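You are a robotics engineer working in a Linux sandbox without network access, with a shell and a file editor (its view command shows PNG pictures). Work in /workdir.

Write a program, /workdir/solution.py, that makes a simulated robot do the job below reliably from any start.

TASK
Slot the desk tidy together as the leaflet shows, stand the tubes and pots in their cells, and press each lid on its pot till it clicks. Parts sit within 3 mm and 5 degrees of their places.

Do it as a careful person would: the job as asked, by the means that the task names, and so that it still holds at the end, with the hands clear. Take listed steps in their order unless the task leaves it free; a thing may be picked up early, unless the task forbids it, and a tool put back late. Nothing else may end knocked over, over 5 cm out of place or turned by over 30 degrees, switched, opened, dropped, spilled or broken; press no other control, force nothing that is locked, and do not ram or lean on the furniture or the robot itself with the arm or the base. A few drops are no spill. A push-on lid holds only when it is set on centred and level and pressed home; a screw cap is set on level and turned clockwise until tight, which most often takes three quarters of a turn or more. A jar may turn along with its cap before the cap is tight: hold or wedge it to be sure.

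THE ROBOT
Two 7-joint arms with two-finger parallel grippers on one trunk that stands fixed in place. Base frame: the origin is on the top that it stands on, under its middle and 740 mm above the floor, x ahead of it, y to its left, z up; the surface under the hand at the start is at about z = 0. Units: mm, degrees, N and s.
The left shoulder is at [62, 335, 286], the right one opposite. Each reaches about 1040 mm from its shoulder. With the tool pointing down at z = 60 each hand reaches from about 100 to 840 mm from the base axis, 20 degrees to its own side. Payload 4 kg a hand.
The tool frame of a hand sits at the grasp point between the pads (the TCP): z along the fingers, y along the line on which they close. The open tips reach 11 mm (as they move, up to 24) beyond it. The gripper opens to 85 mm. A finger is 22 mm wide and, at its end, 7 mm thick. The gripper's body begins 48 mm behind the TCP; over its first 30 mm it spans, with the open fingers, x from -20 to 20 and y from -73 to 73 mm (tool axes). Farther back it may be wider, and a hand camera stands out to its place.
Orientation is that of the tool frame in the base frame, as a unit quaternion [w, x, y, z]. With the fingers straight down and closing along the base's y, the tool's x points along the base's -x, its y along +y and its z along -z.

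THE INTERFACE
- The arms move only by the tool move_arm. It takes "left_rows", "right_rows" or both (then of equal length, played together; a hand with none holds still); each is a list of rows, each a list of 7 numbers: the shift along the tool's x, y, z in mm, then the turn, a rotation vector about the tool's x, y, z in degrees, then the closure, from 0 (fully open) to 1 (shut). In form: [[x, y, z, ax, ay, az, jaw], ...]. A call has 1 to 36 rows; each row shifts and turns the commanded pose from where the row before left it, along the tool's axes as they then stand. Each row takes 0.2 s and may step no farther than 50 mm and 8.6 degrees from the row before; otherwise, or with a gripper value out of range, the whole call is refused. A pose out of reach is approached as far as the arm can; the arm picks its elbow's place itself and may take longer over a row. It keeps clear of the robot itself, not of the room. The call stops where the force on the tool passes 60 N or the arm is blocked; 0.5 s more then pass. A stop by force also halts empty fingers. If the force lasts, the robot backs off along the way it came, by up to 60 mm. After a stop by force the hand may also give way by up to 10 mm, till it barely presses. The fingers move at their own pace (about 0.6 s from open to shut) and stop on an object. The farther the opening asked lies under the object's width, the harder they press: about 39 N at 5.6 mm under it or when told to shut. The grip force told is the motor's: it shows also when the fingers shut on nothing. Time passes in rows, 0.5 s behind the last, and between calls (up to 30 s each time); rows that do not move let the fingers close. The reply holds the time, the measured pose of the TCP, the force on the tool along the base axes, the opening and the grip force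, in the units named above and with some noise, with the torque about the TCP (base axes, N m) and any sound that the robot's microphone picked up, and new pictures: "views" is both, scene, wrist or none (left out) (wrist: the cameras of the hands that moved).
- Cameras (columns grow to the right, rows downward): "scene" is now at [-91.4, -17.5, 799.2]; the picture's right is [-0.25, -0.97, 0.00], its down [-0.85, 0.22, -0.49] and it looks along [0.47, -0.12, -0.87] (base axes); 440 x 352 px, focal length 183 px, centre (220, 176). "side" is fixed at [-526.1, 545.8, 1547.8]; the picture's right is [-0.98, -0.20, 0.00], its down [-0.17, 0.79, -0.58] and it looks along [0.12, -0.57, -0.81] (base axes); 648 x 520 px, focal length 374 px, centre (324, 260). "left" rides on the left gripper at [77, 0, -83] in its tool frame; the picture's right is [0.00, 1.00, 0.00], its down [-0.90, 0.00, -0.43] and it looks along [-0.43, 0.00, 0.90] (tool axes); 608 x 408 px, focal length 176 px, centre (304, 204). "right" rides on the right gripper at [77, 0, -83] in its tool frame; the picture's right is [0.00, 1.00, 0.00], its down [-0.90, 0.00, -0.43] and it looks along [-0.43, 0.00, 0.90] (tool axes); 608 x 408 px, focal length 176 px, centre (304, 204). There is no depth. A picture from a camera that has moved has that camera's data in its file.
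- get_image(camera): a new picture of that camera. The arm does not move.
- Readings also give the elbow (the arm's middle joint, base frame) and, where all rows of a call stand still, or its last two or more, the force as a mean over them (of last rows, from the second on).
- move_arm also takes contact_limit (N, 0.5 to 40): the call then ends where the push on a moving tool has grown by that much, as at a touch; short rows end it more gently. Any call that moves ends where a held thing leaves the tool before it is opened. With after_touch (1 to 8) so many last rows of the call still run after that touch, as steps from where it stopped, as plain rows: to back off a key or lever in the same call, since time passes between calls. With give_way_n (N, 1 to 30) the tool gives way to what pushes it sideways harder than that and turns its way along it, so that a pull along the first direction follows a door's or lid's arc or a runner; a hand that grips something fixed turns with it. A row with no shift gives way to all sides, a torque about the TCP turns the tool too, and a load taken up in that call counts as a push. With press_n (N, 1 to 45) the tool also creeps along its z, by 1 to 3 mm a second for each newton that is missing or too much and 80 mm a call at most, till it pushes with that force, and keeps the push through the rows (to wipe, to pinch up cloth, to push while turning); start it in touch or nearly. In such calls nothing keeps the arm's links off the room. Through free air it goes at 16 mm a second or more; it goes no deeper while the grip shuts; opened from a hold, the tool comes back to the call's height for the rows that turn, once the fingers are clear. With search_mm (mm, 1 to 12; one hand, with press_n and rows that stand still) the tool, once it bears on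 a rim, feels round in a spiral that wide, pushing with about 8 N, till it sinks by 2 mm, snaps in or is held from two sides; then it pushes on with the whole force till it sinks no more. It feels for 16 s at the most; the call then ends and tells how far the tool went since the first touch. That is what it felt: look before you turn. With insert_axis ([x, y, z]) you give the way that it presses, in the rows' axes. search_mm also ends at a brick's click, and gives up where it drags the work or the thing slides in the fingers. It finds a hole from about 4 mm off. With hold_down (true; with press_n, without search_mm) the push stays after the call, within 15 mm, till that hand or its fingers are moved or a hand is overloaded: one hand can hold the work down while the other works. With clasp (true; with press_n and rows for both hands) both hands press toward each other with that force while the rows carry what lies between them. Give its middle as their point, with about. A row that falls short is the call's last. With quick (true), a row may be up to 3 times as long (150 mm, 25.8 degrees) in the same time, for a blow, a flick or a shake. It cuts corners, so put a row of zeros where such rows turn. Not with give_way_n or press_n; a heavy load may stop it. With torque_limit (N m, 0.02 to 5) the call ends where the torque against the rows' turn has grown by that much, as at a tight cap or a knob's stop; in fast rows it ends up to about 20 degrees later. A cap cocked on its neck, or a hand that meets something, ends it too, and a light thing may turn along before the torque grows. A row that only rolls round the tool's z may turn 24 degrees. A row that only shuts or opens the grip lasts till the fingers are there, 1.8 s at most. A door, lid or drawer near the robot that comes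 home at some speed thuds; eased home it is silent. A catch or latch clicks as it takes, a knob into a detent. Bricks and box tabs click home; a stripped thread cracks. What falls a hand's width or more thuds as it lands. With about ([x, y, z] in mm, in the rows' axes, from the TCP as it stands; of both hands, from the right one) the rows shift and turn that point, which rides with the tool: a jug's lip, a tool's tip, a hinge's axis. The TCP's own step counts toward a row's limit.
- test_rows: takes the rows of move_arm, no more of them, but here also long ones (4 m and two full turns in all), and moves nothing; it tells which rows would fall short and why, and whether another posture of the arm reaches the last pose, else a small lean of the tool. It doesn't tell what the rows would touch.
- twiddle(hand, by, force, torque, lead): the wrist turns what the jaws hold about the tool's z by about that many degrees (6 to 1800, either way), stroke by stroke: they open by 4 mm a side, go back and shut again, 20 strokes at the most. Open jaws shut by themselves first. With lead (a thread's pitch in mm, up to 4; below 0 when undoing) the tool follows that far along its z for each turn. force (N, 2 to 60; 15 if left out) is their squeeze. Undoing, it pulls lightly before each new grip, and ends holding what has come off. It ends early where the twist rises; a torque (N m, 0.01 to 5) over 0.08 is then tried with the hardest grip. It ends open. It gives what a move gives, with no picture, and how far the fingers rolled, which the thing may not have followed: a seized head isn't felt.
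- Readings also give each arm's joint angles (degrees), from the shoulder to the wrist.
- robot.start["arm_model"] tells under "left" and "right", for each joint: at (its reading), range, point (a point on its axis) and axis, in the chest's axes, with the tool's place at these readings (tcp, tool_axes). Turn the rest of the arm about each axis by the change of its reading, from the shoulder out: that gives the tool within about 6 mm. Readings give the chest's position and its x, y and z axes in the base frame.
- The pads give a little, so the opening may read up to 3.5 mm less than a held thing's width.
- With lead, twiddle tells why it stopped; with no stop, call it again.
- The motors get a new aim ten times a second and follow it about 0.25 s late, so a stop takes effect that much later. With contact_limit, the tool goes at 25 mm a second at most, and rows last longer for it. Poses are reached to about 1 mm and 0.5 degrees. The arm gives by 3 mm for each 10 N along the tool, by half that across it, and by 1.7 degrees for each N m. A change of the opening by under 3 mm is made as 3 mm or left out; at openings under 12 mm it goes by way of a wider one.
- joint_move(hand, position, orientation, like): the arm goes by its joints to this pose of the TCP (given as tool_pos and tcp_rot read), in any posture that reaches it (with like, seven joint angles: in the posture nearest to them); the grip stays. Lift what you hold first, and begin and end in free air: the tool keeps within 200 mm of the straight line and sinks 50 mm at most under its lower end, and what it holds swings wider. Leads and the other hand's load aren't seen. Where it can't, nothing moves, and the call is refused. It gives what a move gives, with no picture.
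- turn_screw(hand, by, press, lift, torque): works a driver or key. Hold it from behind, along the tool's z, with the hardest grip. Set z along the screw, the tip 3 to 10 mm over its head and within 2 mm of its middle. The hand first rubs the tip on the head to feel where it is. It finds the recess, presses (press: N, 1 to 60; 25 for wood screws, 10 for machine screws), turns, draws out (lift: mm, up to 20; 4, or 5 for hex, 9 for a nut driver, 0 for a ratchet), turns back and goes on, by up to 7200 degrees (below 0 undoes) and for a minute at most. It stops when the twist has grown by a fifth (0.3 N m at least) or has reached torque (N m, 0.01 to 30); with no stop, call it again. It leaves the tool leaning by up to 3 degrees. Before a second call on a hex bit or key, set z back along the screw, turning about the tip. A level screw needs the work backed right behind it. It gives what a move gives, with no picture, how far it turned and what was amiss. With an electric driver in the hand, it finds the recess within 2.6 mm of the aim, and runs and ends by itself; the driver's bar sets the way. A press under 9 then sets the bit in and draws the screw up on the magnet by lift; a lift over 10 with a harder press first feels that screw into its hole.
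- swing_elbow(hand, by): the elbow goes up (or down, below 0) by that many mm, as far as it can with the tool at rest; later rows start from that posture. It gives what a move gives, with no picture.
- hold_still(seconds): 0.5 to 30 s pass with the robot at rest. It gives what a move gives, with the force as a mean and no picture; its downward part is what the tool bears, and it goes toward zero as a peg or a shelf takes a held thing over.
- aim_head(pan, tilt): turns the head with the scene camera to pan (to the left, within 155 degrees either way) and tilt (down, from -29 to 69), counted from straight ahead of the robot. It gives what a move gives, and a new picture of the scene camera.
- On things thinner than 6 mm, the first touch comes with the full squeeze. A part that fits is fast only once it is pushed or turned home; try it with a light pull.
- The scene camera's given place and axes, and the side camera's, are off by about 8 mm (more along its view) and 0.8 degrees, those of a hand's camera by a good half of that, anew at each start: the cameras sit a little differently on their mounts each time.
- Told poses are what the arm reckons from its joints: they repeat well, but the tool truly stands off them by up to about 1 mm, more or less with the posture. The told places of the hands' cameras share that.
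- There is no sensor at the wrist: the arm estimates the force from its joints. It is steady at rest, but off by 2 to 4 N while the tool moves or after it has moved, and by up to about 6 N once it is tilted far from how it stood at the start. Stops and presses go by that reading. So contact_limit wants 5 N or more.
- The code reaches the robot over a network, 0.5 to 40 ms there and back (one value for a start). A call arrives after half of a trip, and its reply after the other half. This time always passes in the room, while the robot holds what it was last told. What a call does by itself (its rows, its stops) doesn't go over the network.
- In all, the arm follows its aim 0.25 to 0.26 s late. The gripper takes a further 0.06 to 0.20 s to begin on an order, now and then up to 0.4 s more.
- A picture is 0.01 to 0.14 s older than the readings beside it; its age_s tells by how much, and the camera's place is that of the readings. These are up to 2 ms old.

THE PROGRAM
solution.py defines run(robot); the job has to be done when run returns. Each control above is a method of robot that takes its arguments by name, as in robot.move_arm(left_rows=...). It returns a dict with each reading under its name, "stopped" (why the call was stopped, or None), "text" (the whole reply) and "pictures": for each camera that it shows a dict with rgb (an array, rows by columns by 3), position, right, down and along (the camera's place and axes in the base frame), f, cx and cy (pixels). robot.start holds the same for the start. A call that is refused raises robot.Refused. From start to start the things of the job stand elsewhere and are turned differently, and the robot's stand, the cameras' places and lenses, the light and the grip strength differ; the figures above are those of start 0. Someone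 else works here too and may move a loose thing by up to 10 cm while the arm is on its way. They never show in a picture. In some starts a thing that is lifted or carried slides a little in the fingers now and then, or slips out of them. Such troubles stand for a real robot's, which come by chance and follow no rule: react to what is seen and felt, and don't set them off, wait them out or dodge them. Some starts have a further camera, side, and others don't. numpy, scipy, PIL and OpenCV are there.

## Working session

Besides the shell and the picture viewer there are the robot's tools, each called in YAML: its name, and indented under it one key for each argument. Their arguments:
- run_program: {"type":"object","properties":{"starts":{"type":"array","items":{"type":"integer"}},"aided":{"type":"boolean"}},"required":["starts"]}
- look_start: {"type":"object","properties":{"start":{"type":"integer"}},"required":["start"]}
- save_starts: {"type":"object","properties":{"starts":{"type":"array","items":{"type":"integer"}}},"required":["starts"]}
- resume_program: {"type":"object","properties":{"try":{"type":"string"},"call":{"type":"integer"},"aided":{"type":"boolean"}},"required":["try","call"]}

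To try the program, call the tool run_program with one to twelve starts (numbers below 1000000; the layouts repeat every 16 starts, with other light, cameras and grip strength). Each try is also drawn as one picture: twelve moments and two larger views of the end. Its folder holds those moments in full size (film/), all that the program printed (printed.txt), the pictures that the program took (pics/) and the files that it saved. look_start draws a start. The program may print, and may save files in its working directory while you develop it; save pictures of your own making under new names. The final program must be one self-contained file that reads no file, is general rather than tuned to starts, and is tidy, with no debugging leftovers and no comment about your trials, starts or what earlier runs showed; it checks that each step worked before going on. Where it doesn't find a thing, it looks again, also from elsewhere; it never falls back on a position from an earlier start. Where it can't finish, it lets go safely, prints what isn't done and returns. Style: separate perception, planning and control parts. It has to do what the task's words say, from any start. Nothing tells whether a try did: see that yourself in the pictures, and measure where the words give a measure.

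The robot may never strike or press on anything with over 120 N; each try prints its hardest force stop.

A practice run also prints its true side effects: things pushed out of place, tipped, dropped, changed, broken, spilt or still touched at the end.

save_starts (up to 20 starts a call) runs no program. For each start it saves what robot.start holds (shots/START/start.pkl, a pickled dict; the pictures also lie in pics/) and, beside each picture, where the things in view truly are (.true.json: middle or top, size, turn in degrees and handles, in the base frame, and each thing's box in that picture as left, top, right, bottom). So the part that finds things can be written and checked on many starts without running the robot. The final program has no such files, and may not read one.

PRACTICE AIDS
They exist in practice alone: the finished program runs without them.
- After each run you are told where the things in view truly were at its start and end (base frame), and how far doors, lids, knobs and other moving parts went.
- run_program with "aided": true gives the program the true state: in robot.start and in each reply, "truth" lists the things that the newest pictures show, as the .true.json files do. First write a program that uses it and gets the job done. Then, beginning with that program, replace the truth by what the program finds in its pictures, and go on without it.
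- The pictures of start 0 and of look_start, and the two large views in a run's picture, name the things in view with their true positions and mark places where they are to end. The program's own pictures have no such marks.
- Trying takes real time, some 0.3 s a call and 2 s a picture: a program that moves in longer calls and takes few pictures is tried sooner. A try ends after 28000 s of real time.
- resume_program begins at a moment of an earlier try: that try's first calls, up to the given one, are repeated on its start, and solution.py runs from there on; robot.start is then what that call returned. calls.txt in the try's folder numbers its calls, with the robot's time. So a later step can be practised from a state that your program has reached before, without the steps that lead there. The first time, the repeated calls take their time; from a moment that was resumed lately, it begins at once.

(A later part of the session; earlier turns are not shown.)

```bash
cd /workdir; cat dev/src/35_plan.py
```

```text
# ======================================================================================
# Planning
# ======================================================================================

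TALLEST = BASE_TOP + max(tube.height for tube in TUBES)
LOOKING_HEIGHT = TALLEST + 40.0
SWINGING_HEIGHT = TALLEST + 100.0
COLUMN_RADIUS = 72.0
UPRIGHT = 10.0


def robot_outline(arms):
    """Points on the robot's post and on the columns of its arms."""
    plate = [[x, y, 115.0] for x in (-70, 0, 40, 70) for y in (-22, 0, 22)]
    pole = [circle(22.0, z, 10) + [10.0 - 0.146 * (z - 110.0), 0.0, 0.0] for z in range(110, 600, 30)]
    columns = [circle(COLUMN_RADIUS, z, 16) + [*arm.shoulder[:2], 0.0] for arm in arms for z in range(20, 380, 30)]
    return np.concatenate([plate, circle(42.0, 80.0), *pole, *columns])


def leaflet_outline(scene, free):
    """Points on the slope of the leaflets, which lean back behind the slotted panels, except at a free place."""
    rack = scene.racks[RACKS[1]]
    points = rack.apply([[LEAFLET_FOOT + back, y, LEAFLET_SLOPE * back]
                         for back in range(0, 200, 10) for y in range(*LEAFLET_ENDS, 15)])
    return points[np.abs(rack.local(points)[:, 1] - rack.local(free)[1]) > 45.0]


def clearance(tool, opening, points):
    """How near the hand comes to any of the points; below zero it overlaps them."""
    local = tool.local(points)
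    local = local[(np.abs(local[:, :2]).max(1) < 125.0) & (local[:, 2] < 50.0)]
    boxes = np.concatenate([gripper_boxes(opening), CAMERA_AND_WRIST])
    outside = np.abs(local[:, None] - boxes.mean(1)) - np.abs(boxes[:, 1] - boxes[:, 0]) / 2
    distance = np.linalg.norm(np.maximum(outside, 0.0), axis=-1) + np.minimum(outside.max(-1), 0.0)
    return distance.min(initial=30.0)


def approach_opening(part):
    return part.width + (10.0 if isinstance(part, Panel) else 14.0)


def gripping_opening(part):
    return part.width - 4.0 if isinstance(part, Cup) else 0.0


def release_opening(part):
    return part.width + (5.0 if isinstance(part, Cup) else 7.0)


def grasps(part):
    """The ways to hold the part by its top, cheapest first: (cost, the tool's pose in the part's frame)."""
    def hold(top, depth, heading=0.0, lean=0.0, along=0.0):
        reach = tip_reach(part.width) * math.cos(math.radians(lean)) + 7.0 * math.sin(math.radians(lean))
        return pointing_down([0.0, along, top - depth + reach], heading, lean)

    if isinstance(part, Panel):
        ways = [(1.2 * (20.0 - depth) + 0.5 * abs(along) + 3.0 * (heading < 0), hold(part.top(along), depth, heading, 0, along))
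                for depth in (20.0, 14.0, 9.0) for heading in (90.0, -90.0) for along in (0, -12, 12, -28, 28, -44, 44)]
    else:
        depths = (12.0,) if isinstance(part, Lid) else (20.0, 15.0, 11.5)
        ways = [(0.4 * lean + 0.4 * (depths[0] - depth), hold(part.height, depth, 0.0, lean))
                for depth in depths for lean in (0.0, 12.0, 24.0, 34.0)]
    return sorted(ways, key=lambda way: way[0])


def between_pads(part, grasp):
    """A grasp as it is once the pads have centred the part and squared it up."""
    if not isinstance(part, Panel):
        return Pose(grasp.pos * [1, 0, 1], grasp.rot)
    squared = Rotation.align_vectors([np.sign(grasp.rot[0, 1]) * np.array([1.0, 0.0, 0.0])], [grasp.rot[:, 1]])[0]
    return Pose(grasp.pos * [0, 1, 1], squared.as_matrix() @ grasp.rot)


@dataclass
class Plan:
    """Which arm holds a part how, and how the part's frame is spun where it is taken and where it is put."""
    arm: object
    grasp: Pose
    spin_from: float
    spin_to: float
    cost: float


CRAMPED = 90.0


def pose_cost(arm, tool, opening, points):
    """How awkward it is to come down to this pose: over CRAMPED where the hand meets things, infinite out of reach."""
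    low, high = arm.posture(tool), arm.posture(tool.at_height(max(tool.pos[2], LOOKING_HEIGHT + 60.0)))
    if low is None or high is None or abs(low[6]) > 158.0 or max(abs(low[5]), abs(high[5])) > 112.0:
        return math.inf
    room = clearance(tool, opening, points)
    strain = max(0.0, 45.0 - high[3]) + max(0.0, low[3] - 130.0) + max(0.0, abs(low[6]) - 140.0)
    return 0.4 * strain + (40.0 / (room + 0.7) if room > 0.0 else 60.0 - 30.0 * room)


def obstacles(part, scene, arms):
    """Points on all that the hand must keep off, but for the table and the trays."""
    poses = scene.poses()
    others = [pose.apply(other.outline()) for other, pose in poses.items() if other is not part]
    return np.concatenate([robot_outline(arms), leaflet_outline(scene, poses.get(part, scene.base).pos), *others])


def near(points, place):
    return points[np.linalg.norm(points[:, :2] - place[:2], axis=1) < 330.0]


def floor(scene, place, radius=200.0, step=7.0):
    """Points on the table and on the trays round a place."""
    grid = around(place, radius, step)
    points = np.c_[grid.x.ravel(), grid.y.ravel(), np.zeros(grid.x.size)]
    for tray in scene.trays():
        points[Solid(tray).hides(np.array([*place[:2], 1e6]), points + UP), 2] = BASE_TOP
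    return points


def best_plan(part, pose, target, points, arms, working):
    """The best way to take the part from a pose to the target pose; None if there is none."""
    ends = [(pose, approach_opening(part), near(points, pose.pos)), (target, release_opening(part), near(points, target.pos))]
    spins = np.array([0.0] if isinstance(part, Panel) else np.arange(0.0, 360.0, 10.0))
    best = Plan(None, None, 0.0, 0.0, math.inf)
    for cost, grasp in grasps(part):
        for arm in arms if cost < best.cost else []:
            costs, rolls = [], []
            for place, opening, things in ends:
                tools = [spun(place, spin) @ grasp for spin in spins]
                costs.append(np.array([pose_cost(arm, tool, opening, things) for tool in tools]))
                rolls.append(np.array([arm.roll(tool) for tool in tools]))
            total = (cost + 5.0 * (arm is not working) + costs[0][:, None] + costs[1]
                     + 0.01 * (np.abs(rolls[0][:, None] - rolls[1]) + np.abs(rolls[0][:, None] - arm.joints[6])))
            first, second = np.unravel_index(total.argmin(), total.shape)
            if total.min() < best.cost:
                best = Plan(arm, grasp, spins[first], spins[second], total.min())
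    return best if best.arm else None


def plan_taking(part, scene, arms, working):
    """How to take a part by its top from where it is to its place; None if it has fallen so that this can't be done."""
    pose, points = scene.poses()[part], obstacles(part, scene, arms)
    if pose.tilt < UPRIGHT:
        return best_plan(part, pose, scene.base @ part.home, points, arms, working)
    if isinstance(part, Panel) and pose.tilt < 62.0:
        plan = best_plan(part, pose, scene.base @ part.home, np.r_[points, floor(scene, pose.pos)], arms, working)
        return plan if plan and plan.cost < CRAMPED else None
    return None


@dataclass
class Pinch:
    """A grip across a fallen part, and the pose that the part is then brought to."""
    arm: object
    tool: Pose
    width: float
    goal: Pose
    cost: float
    then: Plan = None


def edge_grips(panel, pose):
    """Grips across a lying panel, from edge to edge: (the tool's pose, the width)."""
    lengthwise = pose.rot @ unit(np.array([0.0, 1.0, panel.slope / 2]))
    closing = unit(np.cross(UP, lengthwise))
    for along, side in itertools.product((-50.0, -35.0, -18.0, 0.0, 18.0, 35.0, 50.0), (1.0, -1.0)):
        if along * side >= 0.0:
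            axes = np.array([side * lengthwise, -side * closing, np.cross(closing, lengthwise)]).T
            section = pose.apply([[x, along, z] for x in (-BOARD / 2, BOARD / 2) for z in (0.0, panel.top(along))]) @ axes
            width = np.ptp(section[:, 1]) + 11.0 * panel.slope
            middle = [*section.mean(0)[:2], section[:, 2].max() + 0.5 - tip_reach(width)]
            yield Pose(axes @ middle, axes), width


def hand_points(tool, opening):
    """Points all through a hand."""
    shares = np.array(list(itertools.product(np.linspace(0.0, 1.0, 4), repeat=3)))
    boxes = np.concatenate([gripper_boxes(opening), CAMERA_AND_WRIST])
    return tool.apply((boxes[:, :1] + shares * (boxes[:, 1:] - boxes[:, :1])).reshape(-1, 3))


MEETING_PLACE = np.array([400.0, 0.0, 250.0])


def plan_handover(panel, scene, arms):
    """How one hand picks a lying panel up by its edges and holds it out, top edge first, to the other."""
    pose, points = scene.loose[panel], obstacles(panel, scene, arms)
    pinches = []
    for (tool, width), (giver, taker) in itertools.product(edge_grips(panel, pose), (arms, arms[::-1])):
        cost = pose_cost(giver, tool, width + 11.0, near(points, pose.pos))
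        rolled = turn([45.0 * giver.mirror, 0.0, 0.0]) @ about_z(90.0 * math.copysign(1.0, pose.rot[2, 0]) * giver.mirror)
        meeting = Pose(MEETING_PLACE, rolled)
        holding = meeting @ pose.inverse() @ tool
        cost += pose_cost(giver, holding, width, points[:0])
        if cost < min((pinch.cost for pinch in pinches), default=2 * CRAMPED):
            other_hand = hand_points(holding, width)
            other_hand = np.concatenate([other_hand + [shift, 0.0, 0.0] for shift in (-7.0, 7.0)])
            plan = best_plan(panel, meeting, scene.base @ panel.home, np.r_[points, other_hand], [taker], taker)
            if plan and max(cost, plan.cost) < CRAMPED:
                pinches.append(Pinch(giver, tool, width, meeting, cost + plan.cost, plan))
    return min(pinches, key=lambda pinch: pinch.cost, default=None)


def plan_standing_up(part, place, scene, arms):
    """How to grip a fallen cup or lid across its width and set it down at a place, turned as far up as can be."""
    pose, points = scene.loose[part], obstacles(part, scene, arms)
    centre = pose.apply(part.filling().mean(0))
    toward_top = bearing(pose.rot[:, 2])
    things = [np.r_[near(points, spot), floor(scene, spot, step=10.0)] for spot in (centre, place)]
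    pinches = []
    for arm, lean, side, deep in itertools.product(arms, np.arange(-15.0, 61.0, 15.0), (1.0, -1.0), (10.0, 4.0)):
        tool = pointing_down(centre, toward_top + 90.0 + 90.0 * side, side * lean).nudged([0, 0, deep - tip_reach(44.0), 0, 0, 0])
        turned = min(pose.tilt, lean + 60.0)
        cost = pose_cost(arm, tool, 58.0, things[0]) + pose.tilt - turned + 0.1 * abs(turned - 2 * lean) + 10.0 - deep
        for spin in np.arange(0.0, 360.0, 20.0) if cost < math.inf else []:
            axes = about_z(spin) @ turn(about_z(toward_top) @ [0.0, -turned, 0.0]) @ pose.rot
            goal = Pose(place - (part.corners() @ axes.T)[:, 2].min() * UP, axes)
            total = cost + pose_cost(arm, goal @ pose.inverse() @ tool, 52.0, things[1])
            pinches.append(Pinch(arm, tool, 2 * CUP_RADIUS, goal, total))
    return min((pinch for pinch in pinches if pinch.cost < 2 * CRAMPED), key=lambda pinch: pinch.cost, default=None)


def straight(start, goal, step=40.0, spin=None):
    """Poses along the straight way to the goal; `spin` is the turn about the vertical on the way."""
    spin = wrap(goal.heading - start.heading) if spin is None else spin
    rest = turn_vector((about_z(spin) @ start.rot).T @ goal.rot)
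    count = max(1, math.ceil(max(np.linalg.norm(goal.pos - start.pos) / step, (abs(spin) + np.linalg.norm(rest)) / 8.4)))
    return [Pose(start.pos + share * (goal.pos - start.pos), about_z(share * spin) @ start.rot @ turn(share * rest))
            for share in np.arange(1, count + 1) / count]


def kept_off(arm, tool):
    """The pose moved out from the post and the arms' columns, to where the hand can turn freely."""
    for centre, radius in ((np.zeros(2), 150.0), (arm.shoulder[:2], 210.0), (arm.shoulder[:2] * [1, -1], 175.0)):
        way = tool.pos[:2] - centre
        tool = tool.shifted(np.r_[unit(way) * max(0.0, radius - np.linalg.norm(way)), 0.0])
    return tool


def route(arm, goal, height):
    """Rows that go up to the height at least, across without overrunning the last joint, and down to the goal."""
    start, end = (pose.at_height(max(pose.pos[2], height)) for pose in (arm.aim, goal))
    roll = arm.roll(end) - arm.joints[6] - wrap(arm.roll(start) - arm.joints[6])
    spin = wrap(arm.way(end) - arm.way(start)) - arm.mirror * roll
    across = [kept_off(arm, pose) for pose in straight(kept_off(arm, start), kept_off(arm, end), spin=spin)]
    poses = [arm.aim]
    for pose in [start, kept_off(arm, start), *across, end, goal]:
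        step = poses[-1].inverse() @ pose
        if np.linalg.norm(step.pos) > 0.01 or np.linalg.norm(turn_vector(step.rot)) > 0.01:
            poses += straight(poses[-1], pose, 45.0)
        if (pose is start or pose is end) and abs(pose.pos[2] - (arm.aim if pose is start else goal).pos[2]) > 20.0:
            poses.append(pose)
    return poses[1:] or [goal]


def viewpoint(arm, target, heading, lean=0.0, distance=250.0, aside=0.0):
    """A tool pose from which the camera has the target in clear view."""
    tool = pointing_down(np.zeros(3), heading, lean)
    sight = about_z(heading) @ turn([0.0, -lean - 15.0, 0.0]) @ -UP
    tool = tool.shifted(target - distance * sight - tool.rot @ CAMERA_MOUNT.pos + aside * tool.rot[:, 1])
    tool = kept_off(arm, tool.at_height(max(tool.pos[2], LOOKING_HEIGHT)))
    return tool if abs(arm.roll(tool)) < 160.0 else viewpoint(arm, target, heading + 15.0, lean, distance, aside)


def overhead(arm, target):
    """A tool pose that has the camera straight above the target, with the wrist turned little."""
    def above(heading):
        tool = pointing_down([*target[:2], max(LOOKING_HEIGHT, target[2] + 70.0)], heading)
        return tool.shifted(-CAMERA_MOUNT.pos[0] * tool.rot[:, 0])

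    def cost(tool):
        roll = arm.roll(tool)
        return 4.0 * apart(tool, kept_off(arm, tool)) + abs(roll - arm.joints[6]) + 10.0 * max(0.0, abs(roll) - 150.0)

    return kept_off(arm, min((above(arm.aim.heading + spin) for spin in range(0, 360, 15)), key=cost))


def ring_poses(arm, place, points):
    """Poses that show a place aslant from four sides, as far as the arm can get there, and from above."""
    def candidates(side):
        for radius, heading in itertools.product((185.0, 130.0, 75.0), np.arange(0.0, 360.0, 20.0)):
            eye = place * [1, 1, 0] + about_z(side) @ [radius, 0.0, 0.0]
            tool = pointing_down(eye + (LOOKING_HEIGHT + 35.0) * UP, heading)
            tool = tool.shifted(-CAMERA_MOUNT.pos[0] * tool.rot[:, 0])
            if -50.0 < (eye - place) @ tool.rot[:, 0] < 110.0 and apart(tool, kept_off(arm, tool)) < 1.0:
                yield pose_cost(arm, tool, FULL_OPENING, points) - 0.2 * radius + 0.03 * abs(arm.roll(tool) - arm.joints[6]), tool

    first = bearing(arm.aim.pos - place) // 90 * 90
    best = [min(candidates(first + 90.0 * quarter), key=lambda pair: pair[0], default=(math.inf, None)) for quarter in range(4)]
    return [tool for cost, tool in best if cost < 0.0] + [overhead(arm, place + (LOOKING_HEIGHT - 35.0) * UP)]


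def calibration_poses(arm, base):
    """Poses that show the base from all round, in the order that turns the wrist least."""
    way = bearing(base.pos - arm.shoulder)
    poses = [viewpoint(arm, base.apply(BASE_TOP * UP), way + heading, lean, distance, aside)
             for heading, lean, distance, aside in ((60, 0, 280, -60), (75, -12, 240, 60), (150, 10, 260, 60),
                                                    (170, -10, 240, -60), (240, 0, 240, 30), (300, 0, 240, -30))]
    return sorted(poses, key=arm.roll, reverse=bool(arm.joints[6] > 0))


def overview_poses(arm, place, distance=300.0):
    """Poses that show a place from three sides, as far as the arm reaches them."""
    way = bearing(place - arm.shoulder)
    poses = [viewpoint(arm, place, way + heading, 0.0, distance) for heading in (90.0, 180.0, 270.0)]
    return sorted((pose for pose in poses if arm.posture(pose) is not None), key=arm.roll, reverse=bool(arm.joints[6] > 0))


def tilt_in(panel, hold, aside, beyond):
    """A sloping panel's way into its groove, which is hardly longer than it, as poses in the base's frame.

    One lower corner dips in first, slides to the groove's end, and the rest is let down after it."""
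    end = -1.0 if hold.taken.heading > 0 else 1.0
    u = panel.home.pos[0] + aside

    def corner_at(v, z, pitch):
        return Pose([u, end * v, z], turn([-end * pitch, 0.0, 0.0])) @ level(0.0, -end * panel.half_length, 0.0)

    near, far = panel.half_length - 3.5, panel.half_length + 0.9 + beyond
    dip = [corner_at(near, z, 4.0) for z in np.linspace(BASE_TOP + 3.0, BASE_TOP - 5.0, 5)]
    slide = [corner_at(v, BASE_TOP - 5.0, 4.0) for v in np.linspace(near, far, 5)[1:]]
    let_down = [corner_at(far + 1.2 * share, BASE_TOP - 5.0, 4.0 - 4.0 * share) for share in np.arange(1, 7) / 6]
    sink = [corner_at(far + 1.2, z, 0.0) for z in np.linspace(BASE_TOP - 6.5, GROOVE_FLOOR - 3.5, 5)]
    return dip, slide + let_down + sink


def entry_height(part):
    """How far above its place a part is still free of the tidy."""
    if isinstance(part, Panel):
        return part.height + 5.0
    return 14.0 if isinstance(part, Lid) else 70.0 if part in TUBES else 56.0


def survey_poses(arm):
    """Two high poses that show the arm's half of the table, and one that keeps it out of the other's way."""
    if arm.side == "left":
        return [pointing_down([250, 60, 380], 90), pointing_down([400, 150, 380], 180)], pointing_down([330, 480, 360], 170)
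    return [pointing_down([400, -270, 380], 180), pointing_down([220, -170, 380], 270)], pointing_down([330, -500, 360], 190)
```

```bash
cd /workdir; cat dev/src/40_arm.py
```

```text
# ======================================================================================
# Control
# ======================================================================================

GIVE = 0.38


class Arm:
    """One arm: its readings, its moves and its camera."""

    def __init__(self, robot, side):
        self.robot, self.side = robot, side
        self.mirror = 1.0 if side == "left" else -1.0
        self.mount = CAMERA_MOUNT
        self.hold = None
        self.reply = robot.start
        self.aim = self.pose
        self.asked = self.opening
        joints = np.array(robot.start["arm_model"][side]["point"]) + robot.start["chest position"]
        self.shoulder = np.array([*joints[0, :2], joints[1, 2]])
        self.upper_arm = np.linalg.norm(joints[3] - joints[1])
        self.forearm = np.linalg.norm(joints[5] - joints[3])
        self.hand_length = np.linalg.norm(self.pose.pos - joints[5])

    @property
    def pose(self):
        w, x, y, z = self.reply[f"{self.side}_tcp_rot"]
        return Pose(self.reply[f"{self.side}_tool_pos"], Rotation.from_quat([x, y, z, w]).as_matrix())

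    @property
    def opening(self):
        return self.reply[f"{self.side}_opening"]

    @property
    def force(self):
        return np.array(self.reply[f"{self.side}_contact_force"])

    @property
    def joints(self):
        return np.array(self.reply[f"{self.side}_joint angles"])

    def posture(self, tool):
        """The joint angles for a pose, with the elbow up; None out of reach."""
        wrist = tool.pos - self.hand_length * tool.rot[:, 2] - self.shoulder
        span, a, b = np.linalg.norm(wrist), self.upper_arm, self.forearm
        bend = (span ** 2 - a ** 2 - b ** 2) / (2 * a * b)
        if not -0.81 < bend < 0.97:
            return None
        elbow = math.degrees(math.acos(bend))
        lift = math.degrees(math.acos(wrist[2] / span) - math.acos((span ** 2 + a ** 2 - b ** 2) / (2 * a * span)))
        hand = (about_z(bearing(wrist)) @ turn([0.0, lift + elbow, 0.0])).T @ tool.rot
        twist = (bearing(hand[:, 2]) + 90.0) % 180.0 - 90.0
        hand = about_z(-twist) @ hand
        return np.array([-self.mirror * bearing(wrist), lift, 0.0, elbow, self.mirror * twist,
                         bearing(hand[[2, 0], 2]), wrap(180.0 + self.mirror * bearing(hand[1, 1::-1]))])

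    def way(self, tool):
        """The bearing of the wrist from the shoulder."""
        return bearing(tool.pos - self.hand_length * tool.rot[:, 2] - self.shoulder)

    def roll(self, tool):
        """The angle of the last joint."""
        return wrap(180.0 + self.mirror * (self.way(tool) - tool.heading))

    def _rows(self, poses):
        closure = float(np.clip(1.0 - self.asked / FULL_OPENING, 0.0, 1.0))
        rows, before = [], self.aim
        for pose in poses:
            step = before.inverse() @ pose
            rows.append([*map(float, step.pos), *map(float, turn_vector(step.rot)), closure])
            before = pose
        return rows

    def follow(self, poses, **options):
        """Moves through the poses, one a row.  Returns why it stopped early, or None."""
        for first in range(0, len(poses), 36):
            part = poses[first:first + 36]
            self.reply = self.robot.move_arm(**{f"{self.side}_rows": self._rows(part)}, **options)
            way = np.linalg.norm(part[-1].pos - self.aim.pos)
            off = part[-1].inverse() @ self.pose
            six = np.r_[off.pos, turn_vector(off.rot)]
            short = np.linalg.norm(six[:3]) > 6.0 or np.linalg.norm(six[3:]) > 3.0
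            if self.reply["stopped"] or "press_n" in options or short:
                self.aim = self.pose
                return self.reply["stopped"] or (None if "press_n" in options else "fell short")
            # Rows are steps from the pose last commanded, which is known only by where the tool got to.
            trust = 0.7 if way > 60.0 else 0.3
            self.aim = part[-1].nudged(six * np.repeat([trust, 0.3 * trust], 3))
        return None

    def move(self, goal, step=40.0, **options):
        return self.follow(straight(self.aim, goal, step), **options)

    def settle(self, goal, within=0.5, angle=0.4, tries=4):
        """Trims the aim till the measured pose is at the goal."""
        for _ in range(tries):
            shift, twist = goal.pos - self.pose.pos, turn_vector(goal.rot @ self.pose.rot.T)
            if np.linalg.norm(shift[:2]) < within and abs(shift[2]) < 1.0 and np.abs(twist).max() < angle:
                break
            trim = np.where(np.abs(twist) < 0.8 * angle, 0.0, 0.6 * twist)
            self.move(Pose(self.aim.pos + 0.6 * shift, turn(trim) @ self.aim.rot))

    def guide(self, start, poses, **options):
        """Follows the poses with the trim that the tool has got at the start."""
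        trim = start.inverse() @ self.aim
        return self.follow([pose @ trim for pose in poses], **options)

    def press(self, force, **options):
        """Presses straight down and eases off again.  Returns whether a click was heard."""
        self.follow([self.aim] * 10, press_n=force, **options)
        sounds = " ".join(line for line in self.reply["text"].splitlines() if "heard" in line)
        self.aim = self.pose.shifted(-GIVE * max(0.0, self.force[2]) * UP)
        self.move(self.pose, 4.0)
        return "snap" in sounds or "click" in sounds

    def grip(self, opening):
        self.asked = opening
        self.follow([self.aim] * 3)

    def look(self):
        self.follow([self.aim], views="wrist")
        picture = self.reply["pictures"][self.side]
        axes = np.array([picture["right"], picture["down"], picture["along"]]).T
        tool = Pose(self.pose.pos, Rotation.from_matrix(axes @ CAMERA_MOUNT.rot.T).as_matrix())
        return View(picture, tool, self.opening, self.mount)

    def swing_to(self, goal):
        """Goes to a pose in free air by the joints, which also brings a strayed elbow back up."""
        joints = self.posture(goal)
        if joints is not None:
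            x, y, z, w = Rotation.from_matrix(goal.rot).as_quat()
            with contextlib.suppress(self.robot.Refused):
                self.reply = self.robot.joint_move(hand=self.side, position=goal.pos.tolist(),
                                                   orientation=[w, x, y, z], like=joints.tolist())
                self.aim = self.pose

    def travel(self, goal, height):
        """Goes over to the goal, at the height at least.  Returns why it didn't get there, or None."""
        load = np.linalg.norm(self.hold.grasp.pos) if self.hold else 0.0
        swing = not self.hold and (apart(self.aim, goal) > 220.0 or abs(self.joints[2]) > 25.0)
        for _ in range(3):
            if swing:
                start, end = (pose.at_height(max(pose.pos[2], SWINGING_HEIGHT + load)) for pose in (self.aim, goal))
                self.move(start)
                self.swing_to(kept_off(self, end))
            stopped = self.follow(route(self, goal, height))
            swing = stopped == "fell short"
            if not swing:
                break
        return stopped
```

```bash
cd /workdir; cat dev/src/05_robot.py | head -0; cat dev/src/20_view.py dev/src/22_search.py dev/src/25_base.py
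```

```text
# ======================================================================================
# Perception: pictures and the fitting of edges
# ======================================================================================

class View:
    """A picture of a hand's camera, with the pose of the tool at which it was taken."""

    def __init__(self, picture, tool, opening, mount):
        self.rgb = np.asarray(picture["rgb"], np.float32)
        self.shade = np.log(self.rgb.mean(2) + 15.0)
        self.focal = float(picture["f"])
        self.centre = np.array([picture["cx"] - 0.5, picture["cy"] - 0.5])
        self.tool, self.opening = tool, opening
        self.remount(mount)

    def remount(self, mount):
        self.mount = mount
        self.camera = self.tool @ mount
        self.free = self._free_pixels()

    def _free_pixels(self):
        """The pixels that the hand itself does not cover."""
        covered = np.zeros(self.rgb.shape[:2], np.uint8)
        for box in gripper_boxes(self.opening):
            corners = np.array(list(itertools.product(*box.T)))
            corners[:, 2] = np.maximum(corners[:, 2], -90.0)
            pixels = self.project(corners, self.mount)
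            cv2.fillConvexPoly(covered, cv2.convexHull(np.round(pixels).astype(np.int32)), 1)
        covered = cv2.dilate(covered, np.ones((7, 7), np.uint8))
        covered[:3], covered[-3:], covered[:, :3], covered[:, -3:] = 1, 1, 1, 1
        return 1 - covered

    def project(self, points, camera=None):
        local = (camera or self.camera).local(points)
        return self.centre + self.focal * local[..., :2] / np.maximum(local[..., 2:], 1.0)

    def grain(self, points):
        """How long a stretch of a level face one pixel covers at each point."""
        way = points - self.camera.pos
        depth = np.maximum(way @ self.camera.rot[:, 2], 1.0)
        return np.sqrt(depth ** 3 / np.maximum(-way[..., 2], 1.0)) / self.focal

    def pick(self, image, pixels, method=cv2.INTER_LINEAR):
        """The image's values at any array of pixel positions."""
        pixels = np.clip(pixels, -50, 5000).astype(np.float32)
        flat = pixels.reshape(len(pixels), -1, 2)
        values = cv2.remap(image, flat[..., 0], flat[..., 1], method)
        return values.reshape(pixels.shape[:-1] + image.shape[2:])

    def sees(self, points, blockers=(), margin=1.5):
        seen = self.pick(self.free, self.project(points), cv2.INTER_NEAREST) > 0
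        for blocker in blockers:
            seen &= ~blocker.hides(self.camera.pos, points, margin)
        return seen

    def colours(self, points, blockers=()):
        """The colours of those of the points that are in sight."""
        if not len(points):
            return np.zeros((0, 3), np.float32)
        return self.pick(self.rgb, self.project(points))[self.sees(points, blockers)]


@dataclass
class Edges:
    """Points on a thing's edges, in its own frame.

    Across each edge, going the way of `across`, the colour mix `mix` (weights of the logarithms
    of red, green and blue) falls; with ANY_CHANGE the colour just changes."""
    points: np.ndarray
    along: np.ndarray
    across: np.ndarray
    mix: np.ndarray
    label: np.ndarray

    def __add__(self, other):
        return Edges(*(np.concatenate(pair) for pair in zip(vars(self).values(), vars(other).values())))

    def __radd__(self, nothing):
        return self

    def __getitem__(self, chosen):
        return Edges(*(values[chosen] for values in vars(self).values()))

    def __len__(self):
        return len(self.points)


BRIGHTNESS = (0.3, 0.5, 0.2)
REDNESS = (1.0, -1.0, 0.0)
WOODINESS = (1.0, -0.5, 0.0)
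GREEN = (0.0, 1.0, 0.0)
BLUE = (0.0, 0.0, 1.0)
ANY_CHANGE = (0.0, 0.0, 0.0)
FLUTES, KNOB, NOTCHES = -1, -2, -3


def line_edge(start, end, across, mix=BRIGHTNESS, label=0, spacing=5.0):
    start, end = np.array(start, float), np.array(end, float)
    count = max(1, round(np.linalg.norm(end - start) / spacing))
    share = (np.arange(count)[:, None] + 0.5) / count
    return Edges(start + share * (end - start), np.tile(unit(end - start), (count, 1)),
                 np.tile(np.array(across, float), (count, 1)), np.tile(mix, (count, 1)), np.full(count, label))


def circle_edge(radius, z, outward, mix=BRIGHTNESS, label=0, count=48):
    radial = circle(1.0, 0.0, count)
    return Edges(radius * radial + z * UP, np.cross(UP, radial), outward * radial,
                 np.tile(mix, (count, 1)), np.full(count, label))


def silhouette(view, pose, bodies, mix, label=0, spacing=4.0):
    """The outline that a thing made of convex bodies, each given by its corners, shows in the view."""
    eye, solids, outline = pose.local(view.camera.pos), [Solid(corners) for corners in bodies], []
    for corners, solid in zip(bodies, solids):
        ring = corners[cv2.convexHull(view.project(pose.apply(corners)).astype(np.float32), returnPoints=False).ravel()]
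        normals = unit(np.cross(np.roll(ring, -1, 0) - ring, ring - eye))
        edges = sum(line_edge(start, end, normal * np.sign(normal @ (start - corners.mean(0))), mix, label, spacing)
                    for start, end, normal in zip(ring, np.roll(ring, -1, 0), normals))
        for other in solids:
            if other is not solid:
                edges = edges[~other.hides(eye, 4 * edges.points - 3 * eye, 1.0)]
        outline.append(edges)
    return sum(outline)


@dataclass
class Match:
    """Where a picture shows the edge points that it could show."""
    view: View
    edges: Edges
    pixels: np.ndarray
    normals: np.ndarray
    expected: int

    def misfit(self, pose, camera=None):
        """How far each point lies outside its edge in the picture, in pixels."""
        shown = self.view.project(pose.apply(self.edges.points), camera)
        return ((shown - self.pixels) * self.normals).sum(-1)


def match_edges(view, edges, pose, reach, blockers=(), contrast=0.06):
    """Looks, up to `reach` pixels to either side of each edge point, for the steepest fall."""
    edges = edges[view.sees(pose.apply(edges.points), blockers)]
    if not len(edges):
        return Match(view, edges, np.zeros((0, 2)), np.zeros((0, 2)), 0)
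    world = pose.apply(edges.points)
    pixels = view.project(world)
    along = unit(view.project(world + 0.1 * edges.along @ pose.rot.T) - pixels)
    normals = np.stack([-along[:, 1], along[:, 0]], -1)
    normals *= np.sign(((view.project(world + 0.1 * edges.across @ pose.rot.T) - pixels) * normals).sum(-1))[:, None]
    offsets = np.arange(-reach - 1.0, reach + 1.01, 0.25)
    grid = (pixels[:, None, None] + offsets[None, :, None, None] * normals[:, None, None]
            + np.arange(-1.5, 1.6)[None, None, :, None] * along[:, None, None])
    colours = view.pick(view.rgb, grid, cv2.INTER_CUBIC).mean(2)
    steps = (colours[:, :-6] - colours[:, 6:]) / (colours.mean(1, keepdims=True) + 12.0)
    fall = np.where(edges.mix.any(1)[:, None], (steps * edges.mix[:, None]).sum(-1), np.sqrt((steps ** 2).mean(-1)))
    offsets = offsets[3:-3]
    peak = (fall[:, 1:-1] >= fall[:, :-2]) & (fall[:, 1:-1] >= fall[:, 2:])
    nearness = 1.0 - 0.4 * (offsets[1:-1] / reach) ** 2
    best = (fall[:, 1:-1] * peak * nearness).argmax(1) + 1
    index = np.arange(len(best))
    before, at, after = fall[index, best - 1], fall[index, best], fall[index, best + 1]
    found = offsets[best] + 0.125 * np.clip((before - after) / np.minimum(before - 2 * at + after, -1e-9), -2, 2)
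    good = peak[index, best - 1] & (at > contrast)
    return Match(view, edges[good], (pixels + found[:, None] * normals)[good], normals[good], len(edges))


def match_flutes(view, panel, placed, pose, reach, blockers=()):
    """Looks to either side of a panel's top edge for the zigzag of its corrugation.

    `placed` is the panel's pose in the frame of the thing that is fitted."""
    period = FLUTE / math.hypot(1.0, panel.slope)
    middles = np.arange(period - panel.half_length, panel.half_length - period, period)
    edges = Edges(placed.apply(np.c_[np.full_like(middles, panel.zigzag), middles, panel.top(middles)]),
                  *(np.tile(row, (len(middles), 1)) for row in (placed.rot[:, 1], placed.rot[:, 0], BRIGHTNESS)),
                  np.full(len(middles), FLUTES))
    world, along = pose.apply(edges.points), pose.rot @ placed.rot @ [0.0, 1.0, panel.slope]
    lengthwise = view.project(world + period * along) - view.project(world)
    facing = unit(view.camera.pos - world) @ (pose.rot @ placed.rot[:, 2])
    seen = view.sees(world, blockers, -0.5) & (np.linalg.norm(lengthwise, axis=1) > 3.2) & (facing > 0.3)
    edges, world, lengthwise = edges[seen], world[seen], lengthwise[seen]
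    if not len(edges):
        return Match(view, edges, np.zeros((0, 2)), np.zeros((0, 2)), 0)
    across = pose.rot @ placed.rot[:, 0]
    offsets, steps = 0.25 * np.arange(-4 * reach - 5, 4 * reach + 6), np.arange(-9.5, 10.0) / 8
    grid = world[:, None, None] + offsets[:, None, None] * across + period * steps[:, None] * along
    window = np.hanning(len(steps) + 2)[1:-1]
    shades = view.pick(view.shade, view.project(grid), cv2.INTER_CUBIC)
    waves = (shades - (shades @ window / window.sum())[..., None]) @ (window * np.exp(2j * np.pi * steps)) / window.sum()
    left, right = waves[:, :-10], waves[:, 10:]
    strength = np.abs(left - right) - np.abs(left + right)
    best = strength.argmax(1)
    good = (strength.max(1) > 0.015) & (best > 0) & (best < strength.shape[1] - 1)
    pixels = view.project(world + offsets[best + 5, None] * across)
    return Match(view, edges[good], pixels[good], unit(lengthwise[good, ::-1] * [-1, 1]), len(edges))


@dataclass
class Fit:
    pose: Pose
    matches: list

    def share(self, *labels, within=0.9):
        """The share of the edge points in view that lie on an edge of the picture."""
        return self.count(*labels, within=within) / max(1, sum(match.expected for match in self.matches))

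    def count(self, *labels, within=0.9):
        return sum(int(((np.abs(match.misfit(self.pose)) < within)
                        & (np.isin(match.edges.label, labels) | (not labels))).sum()) for match in self.matches)


FLAT = (60.0, 60.0, 0.0, 0.0, 0.0, 30.0)


def fit_edges(views, edges, guess, slack=FLAT, reaches=(5, 3, 2), blockers=(), contrast=0.06, panels=()):
    """Moves a thing from the guess till its edges, and the tops of its panels, lie on those of the pictures.

    `slack` tells how far it is expected to be off, along and about each of its own axes."""
    slack = np.array(slack, float)
    loose = slack > 0
    change, matches = np.zeros(loose.sum()), []

    def moved(values):
        six = np.zeros(6)
        six[loose] = values
        return guess.nudged(six)

    def misfits(values):
        pose = moved(values)
        return np.concatenate([match.misfit(pose) for match in matches] + [0.5 * values / slack[loose]])

    for reach in reaches:
        pose = moved(change)
        matches = [match_edges(view, edges(view, pose) if callable(edges) else edges, pose, reach, blockers, contrast)
                   for view in views if edges is not None]
        matches += [match_flutes(view, panel, placed, pose, reach + 0.5, blockers) for view in views for panel, placed in panels]
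        change = least_squares(misfits, change, loss="cauchy", f_scale=reach / 4, max_nfev=25, xtol=1e-4).x
    return Fit(moved(change), matches)


class Area:
    """A grid over a part of the table."""

    def __init__(self, low, high, step=2.0):
        self.step = step
        self.x, self.y = np.meshgrid(np.arange(low[0], high[0], step), np.arange(low[1], high[1], step))

    def slopes(self, views, z, mix):
        """Which way the colour mix rises at the height z, as a mean over the views that show the place."""
        points = np.stack([self.x, self.y, np.full_like(self.x, z)], -1)
        total, seen = np.zeros((2, *self.x.shape), np.float32), np.zeros(self.x.shape, np.float32)
        for view in views:
            pixels = view.project(points)
            shown = view.pick(view.free, pixels, cv2.INTER_NEAREST) * (view.grain(points) < 5.0)
            if shown.any():
                image = cv2.GaussianBlur(view.pick(np.log(view.rgb + 12.0) @ np.float32(mix), pixels), (0, 0), 0.8)
                slope = np.array(np.gradient(image, self.step)[::-1])
                total += shown * slope / (np.hypot(*slope) + 0.025)
                seen += shown
        return total / np.maximum(seen, min(len(views), 2.0))

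    def search(self, views, edges, yaws=(0.0,), count=1, apart=20.0):
        """The places, best first, where a thing's level edges agree with the views: (score, pose) pairs."""
        kinds, kind = np.unique(np.c_[edges.points[:, 2], edges.mix], axis=0, return_inverse=True)
        slopes = [self.slopes(views, row[0], row[1:]) for row in kinds]
        radius = math.ceil(np.linalg.norm(edges.points[:, :2], axis=1).max() / self.step) + 1
        best, best_yaw = np.full(self.x.shape, -1.0), np.zeros(self.x.shape)
        for yaw in yaws:
            cells = np.round(edges.points @ about_z(yaw).T / self.step).astype(int) + radius
            across, score = edges.across @ about_z(yaw).T, 0.0
            for index, slope in enumerate(slopes):
                chosen = kind.ravel() == index
                for axis in (0, 1):
                    kernel = np.zeros((2 * radius + 1,) * 2, np.float32)
                    np.add.at(kernel, (cells[chosen, 1], cells[chosen, 0]), -across[chosen, axis] / len(edges))
                    score = score + cv2.filter2D(slope[axis], -1, kernel, borderType=cv2.BORDER_CONSTANT)
            best_yaw[score > best] = yaw
            best = np.maximum(best, score)
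        found = []
        for _ in range(count):
            at = np.unravel_index(best.argmax(), best.shape)
            found.append((float(best[at]), level(self.x[at], self.y[at], 0.0, best_yaw[at])))
            best[np.hypot(self.x - self.x[at], self.y - self.y[at]) < apart] = -1.0
        return found


def around(place, radius, step=2.0):
    return Area(place[:2] - radius, place[:2] + radius, step)


TABLE = ((-40.0, -520.0), (700.0, 440.0))


GROOVE_EDGE, SIDE_EDGE, BACK_EDGE, RED_EDGE = range(4)


def base_edges(outline):
    (hu, hv), (gu, gv), z = BASE_HALF, GROOVE_HALF, BASE_TOP
    edges = sum(line_edge([u + s * gu, -gv + 5, z], [u + s * gu, gv - 5, z], [-s, 0, 0], label=GROOVE_EDGE)
                for u in GROOVES for s in (-1, 1))
    edges += sum(line_edge([s * hu, -gv + 4, z], [s * hu, hv - 4, z], [s, 0, 0], outline, SIDE_EDGE) for s in (-1, 1))
    edges += line_edge([-hu + 4, hv, z], [hu - 4, hv, z], [0, 1, 0], outline, BACK_EDGE, 3)
    edges += sum(line_edge([u + 7, -gv, z], [u + PITCH - 7, -gv, z], [0, -1, 0], GREEN, RED_EDGE, 3)
                 for u in GROOVES[:-1])
    return edges + line_edge([-hu + 4, -hv, z], [hu - 4, -hv, z], [0, -1, 0], REDNESS, RED_EDGE, 3)


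BASE_EDGES = base_edges(BRIGHTNESS)
SHADED_BASE_EDGES = base_edges(WOODINESS)


def calibrate(views, base):
    """The camera's true mount and the base's pose, from views of the bare base."""
    start = views[0].mount
    places = [fit_edges([view], BASE_EDGES, base, (60, 60, 8, 0, 0, 30), (7, 5, 3, 2)) for view in views]
    matches = [place.matches[0] for place in places if place.share() > 0.5]
    slack = np.array([5.0, 5.0, 8.0, 1.0, 1.0, 1.0, 50.0, 50.0, 0.1, 30.0, 1.0])

    def unpack(values):
        return start.nudged(values[:6]), base.nudged([*values[6:9], 0.0, 0.0, values[9]])

    def misfits(values):
        mount, pose = unpack(values)
        return np.concatenate([match.misfit(pose, match.view.tool @ mount) + values[10] * (match.edges.mix[:, 1] > 0)
                               for match in matches])

    values = np.zeros(11)
    for scale in (2.0, 0.5, 0.4):
        values = least_squares(lambda v: np.r_[misfits(v), 0.3 * v / slack], values, loss="soft_l1", f_scale=scale).x
        mount, pose = unpack(values)
        for view in views:
            view.remount(mount)
        matches = [match_edges(view, BASE_EDGES, pose, 2) for view in views]
    return mount, Fit(pose, matches)


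def front_redness(views, base):
    """How much redder the views show the base's front edge than its back edge."""
    def redness(v):
        points = base.apply([[u, v, BASE_TOP] for u in np.arange(-90.0, 91.0, 6.0)])
        colours = np.concatenate([view.colours(points) for view in views]) + 12.0
        return np.median(np.log(colours) @ REDNESS) if len(colours) else 0.0

    return redness(-FRONT_STRIPE) - redness(FRONT_STRIPE)


def find_bare_base(view):
    """The base as one view shows it, with a camera that may sit some way off its told place."""
    plain = BASE_EDGES[BASE_EDGES.label == GROOVE_EDGE]
    (_, guess), = Area(*TABLE, 3.0).search([view], BASE_EDGES[BASE_EDGES.label != RED_EDGE], np.arange(0.0, 180.0, 3.0))
    guess = fit_edges([view], plain, guess, (60, 0, 10, 0, 0, 30), (3, 2)).pose
    fits = [fit_edges([view], BASE_EDGES, guess.nudged([0, along, 0, 0, 0, yaw]), (60, 60, 10, 0, 0, 30), (3, 2, 2))
            for yaw in (0.0, 180.0) for along in (-3.5, 3.5)]
    return max(fits, key=lambda fit: front_redness([view], fit.pose) + fit.share())


def tidy_edges(scene):
    """The base's edges that the fitted panels leave open."""
    edges = SHADED_BASE_EDGES
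    for panel in set(SLOPING) & set(scene.fitted):
        edges = edges[(edges.label != GROOVE_EDGE) | (np.abs(edges.points[:, 0] - panel.home.pos[0]) > 5.0)]
    return edges


def fit_tidy(views, scene, guess, blockers=(), reaches=(4, 3, 2), grid_only=False):
    """The base's pose near the guess, by its own edges and by the tops of the panels in it."""
    blockers = [*blockers, *replace(scene, base=guess).solids()]
    panels = [(part, part.home) for part in scene.fitted if isinstance(part, Panel)]
    edges = None if grid_only and len(panels) == len(SLOPING + SLOTTED) else tidy_edges(scene)
    return fit_edges(views, edges, guess, (2, 2, 0, 0, 0, 1), reaches, blockers, panels=panels)


def find_tidy(views, scene, blockers=()):
    """The base's pose after it has been moved."""
    yaws = scene.base.yaw + np.arange(-60.0, 61.0, 3.0)
    places = around(scene.base.pos, 140.0, 3.0).search(views, tidy_edges(scene), yaws, count=8, apart=10.0)
    fits = [fit_tidy(views, scene, fit_tidy(views, scene, place, blockers, (6, 4)).pose, blockers) for _, place in places]
    return max(fits, key=lambda fit: fit.share() * min(1.0, fit.count() / 60))
```

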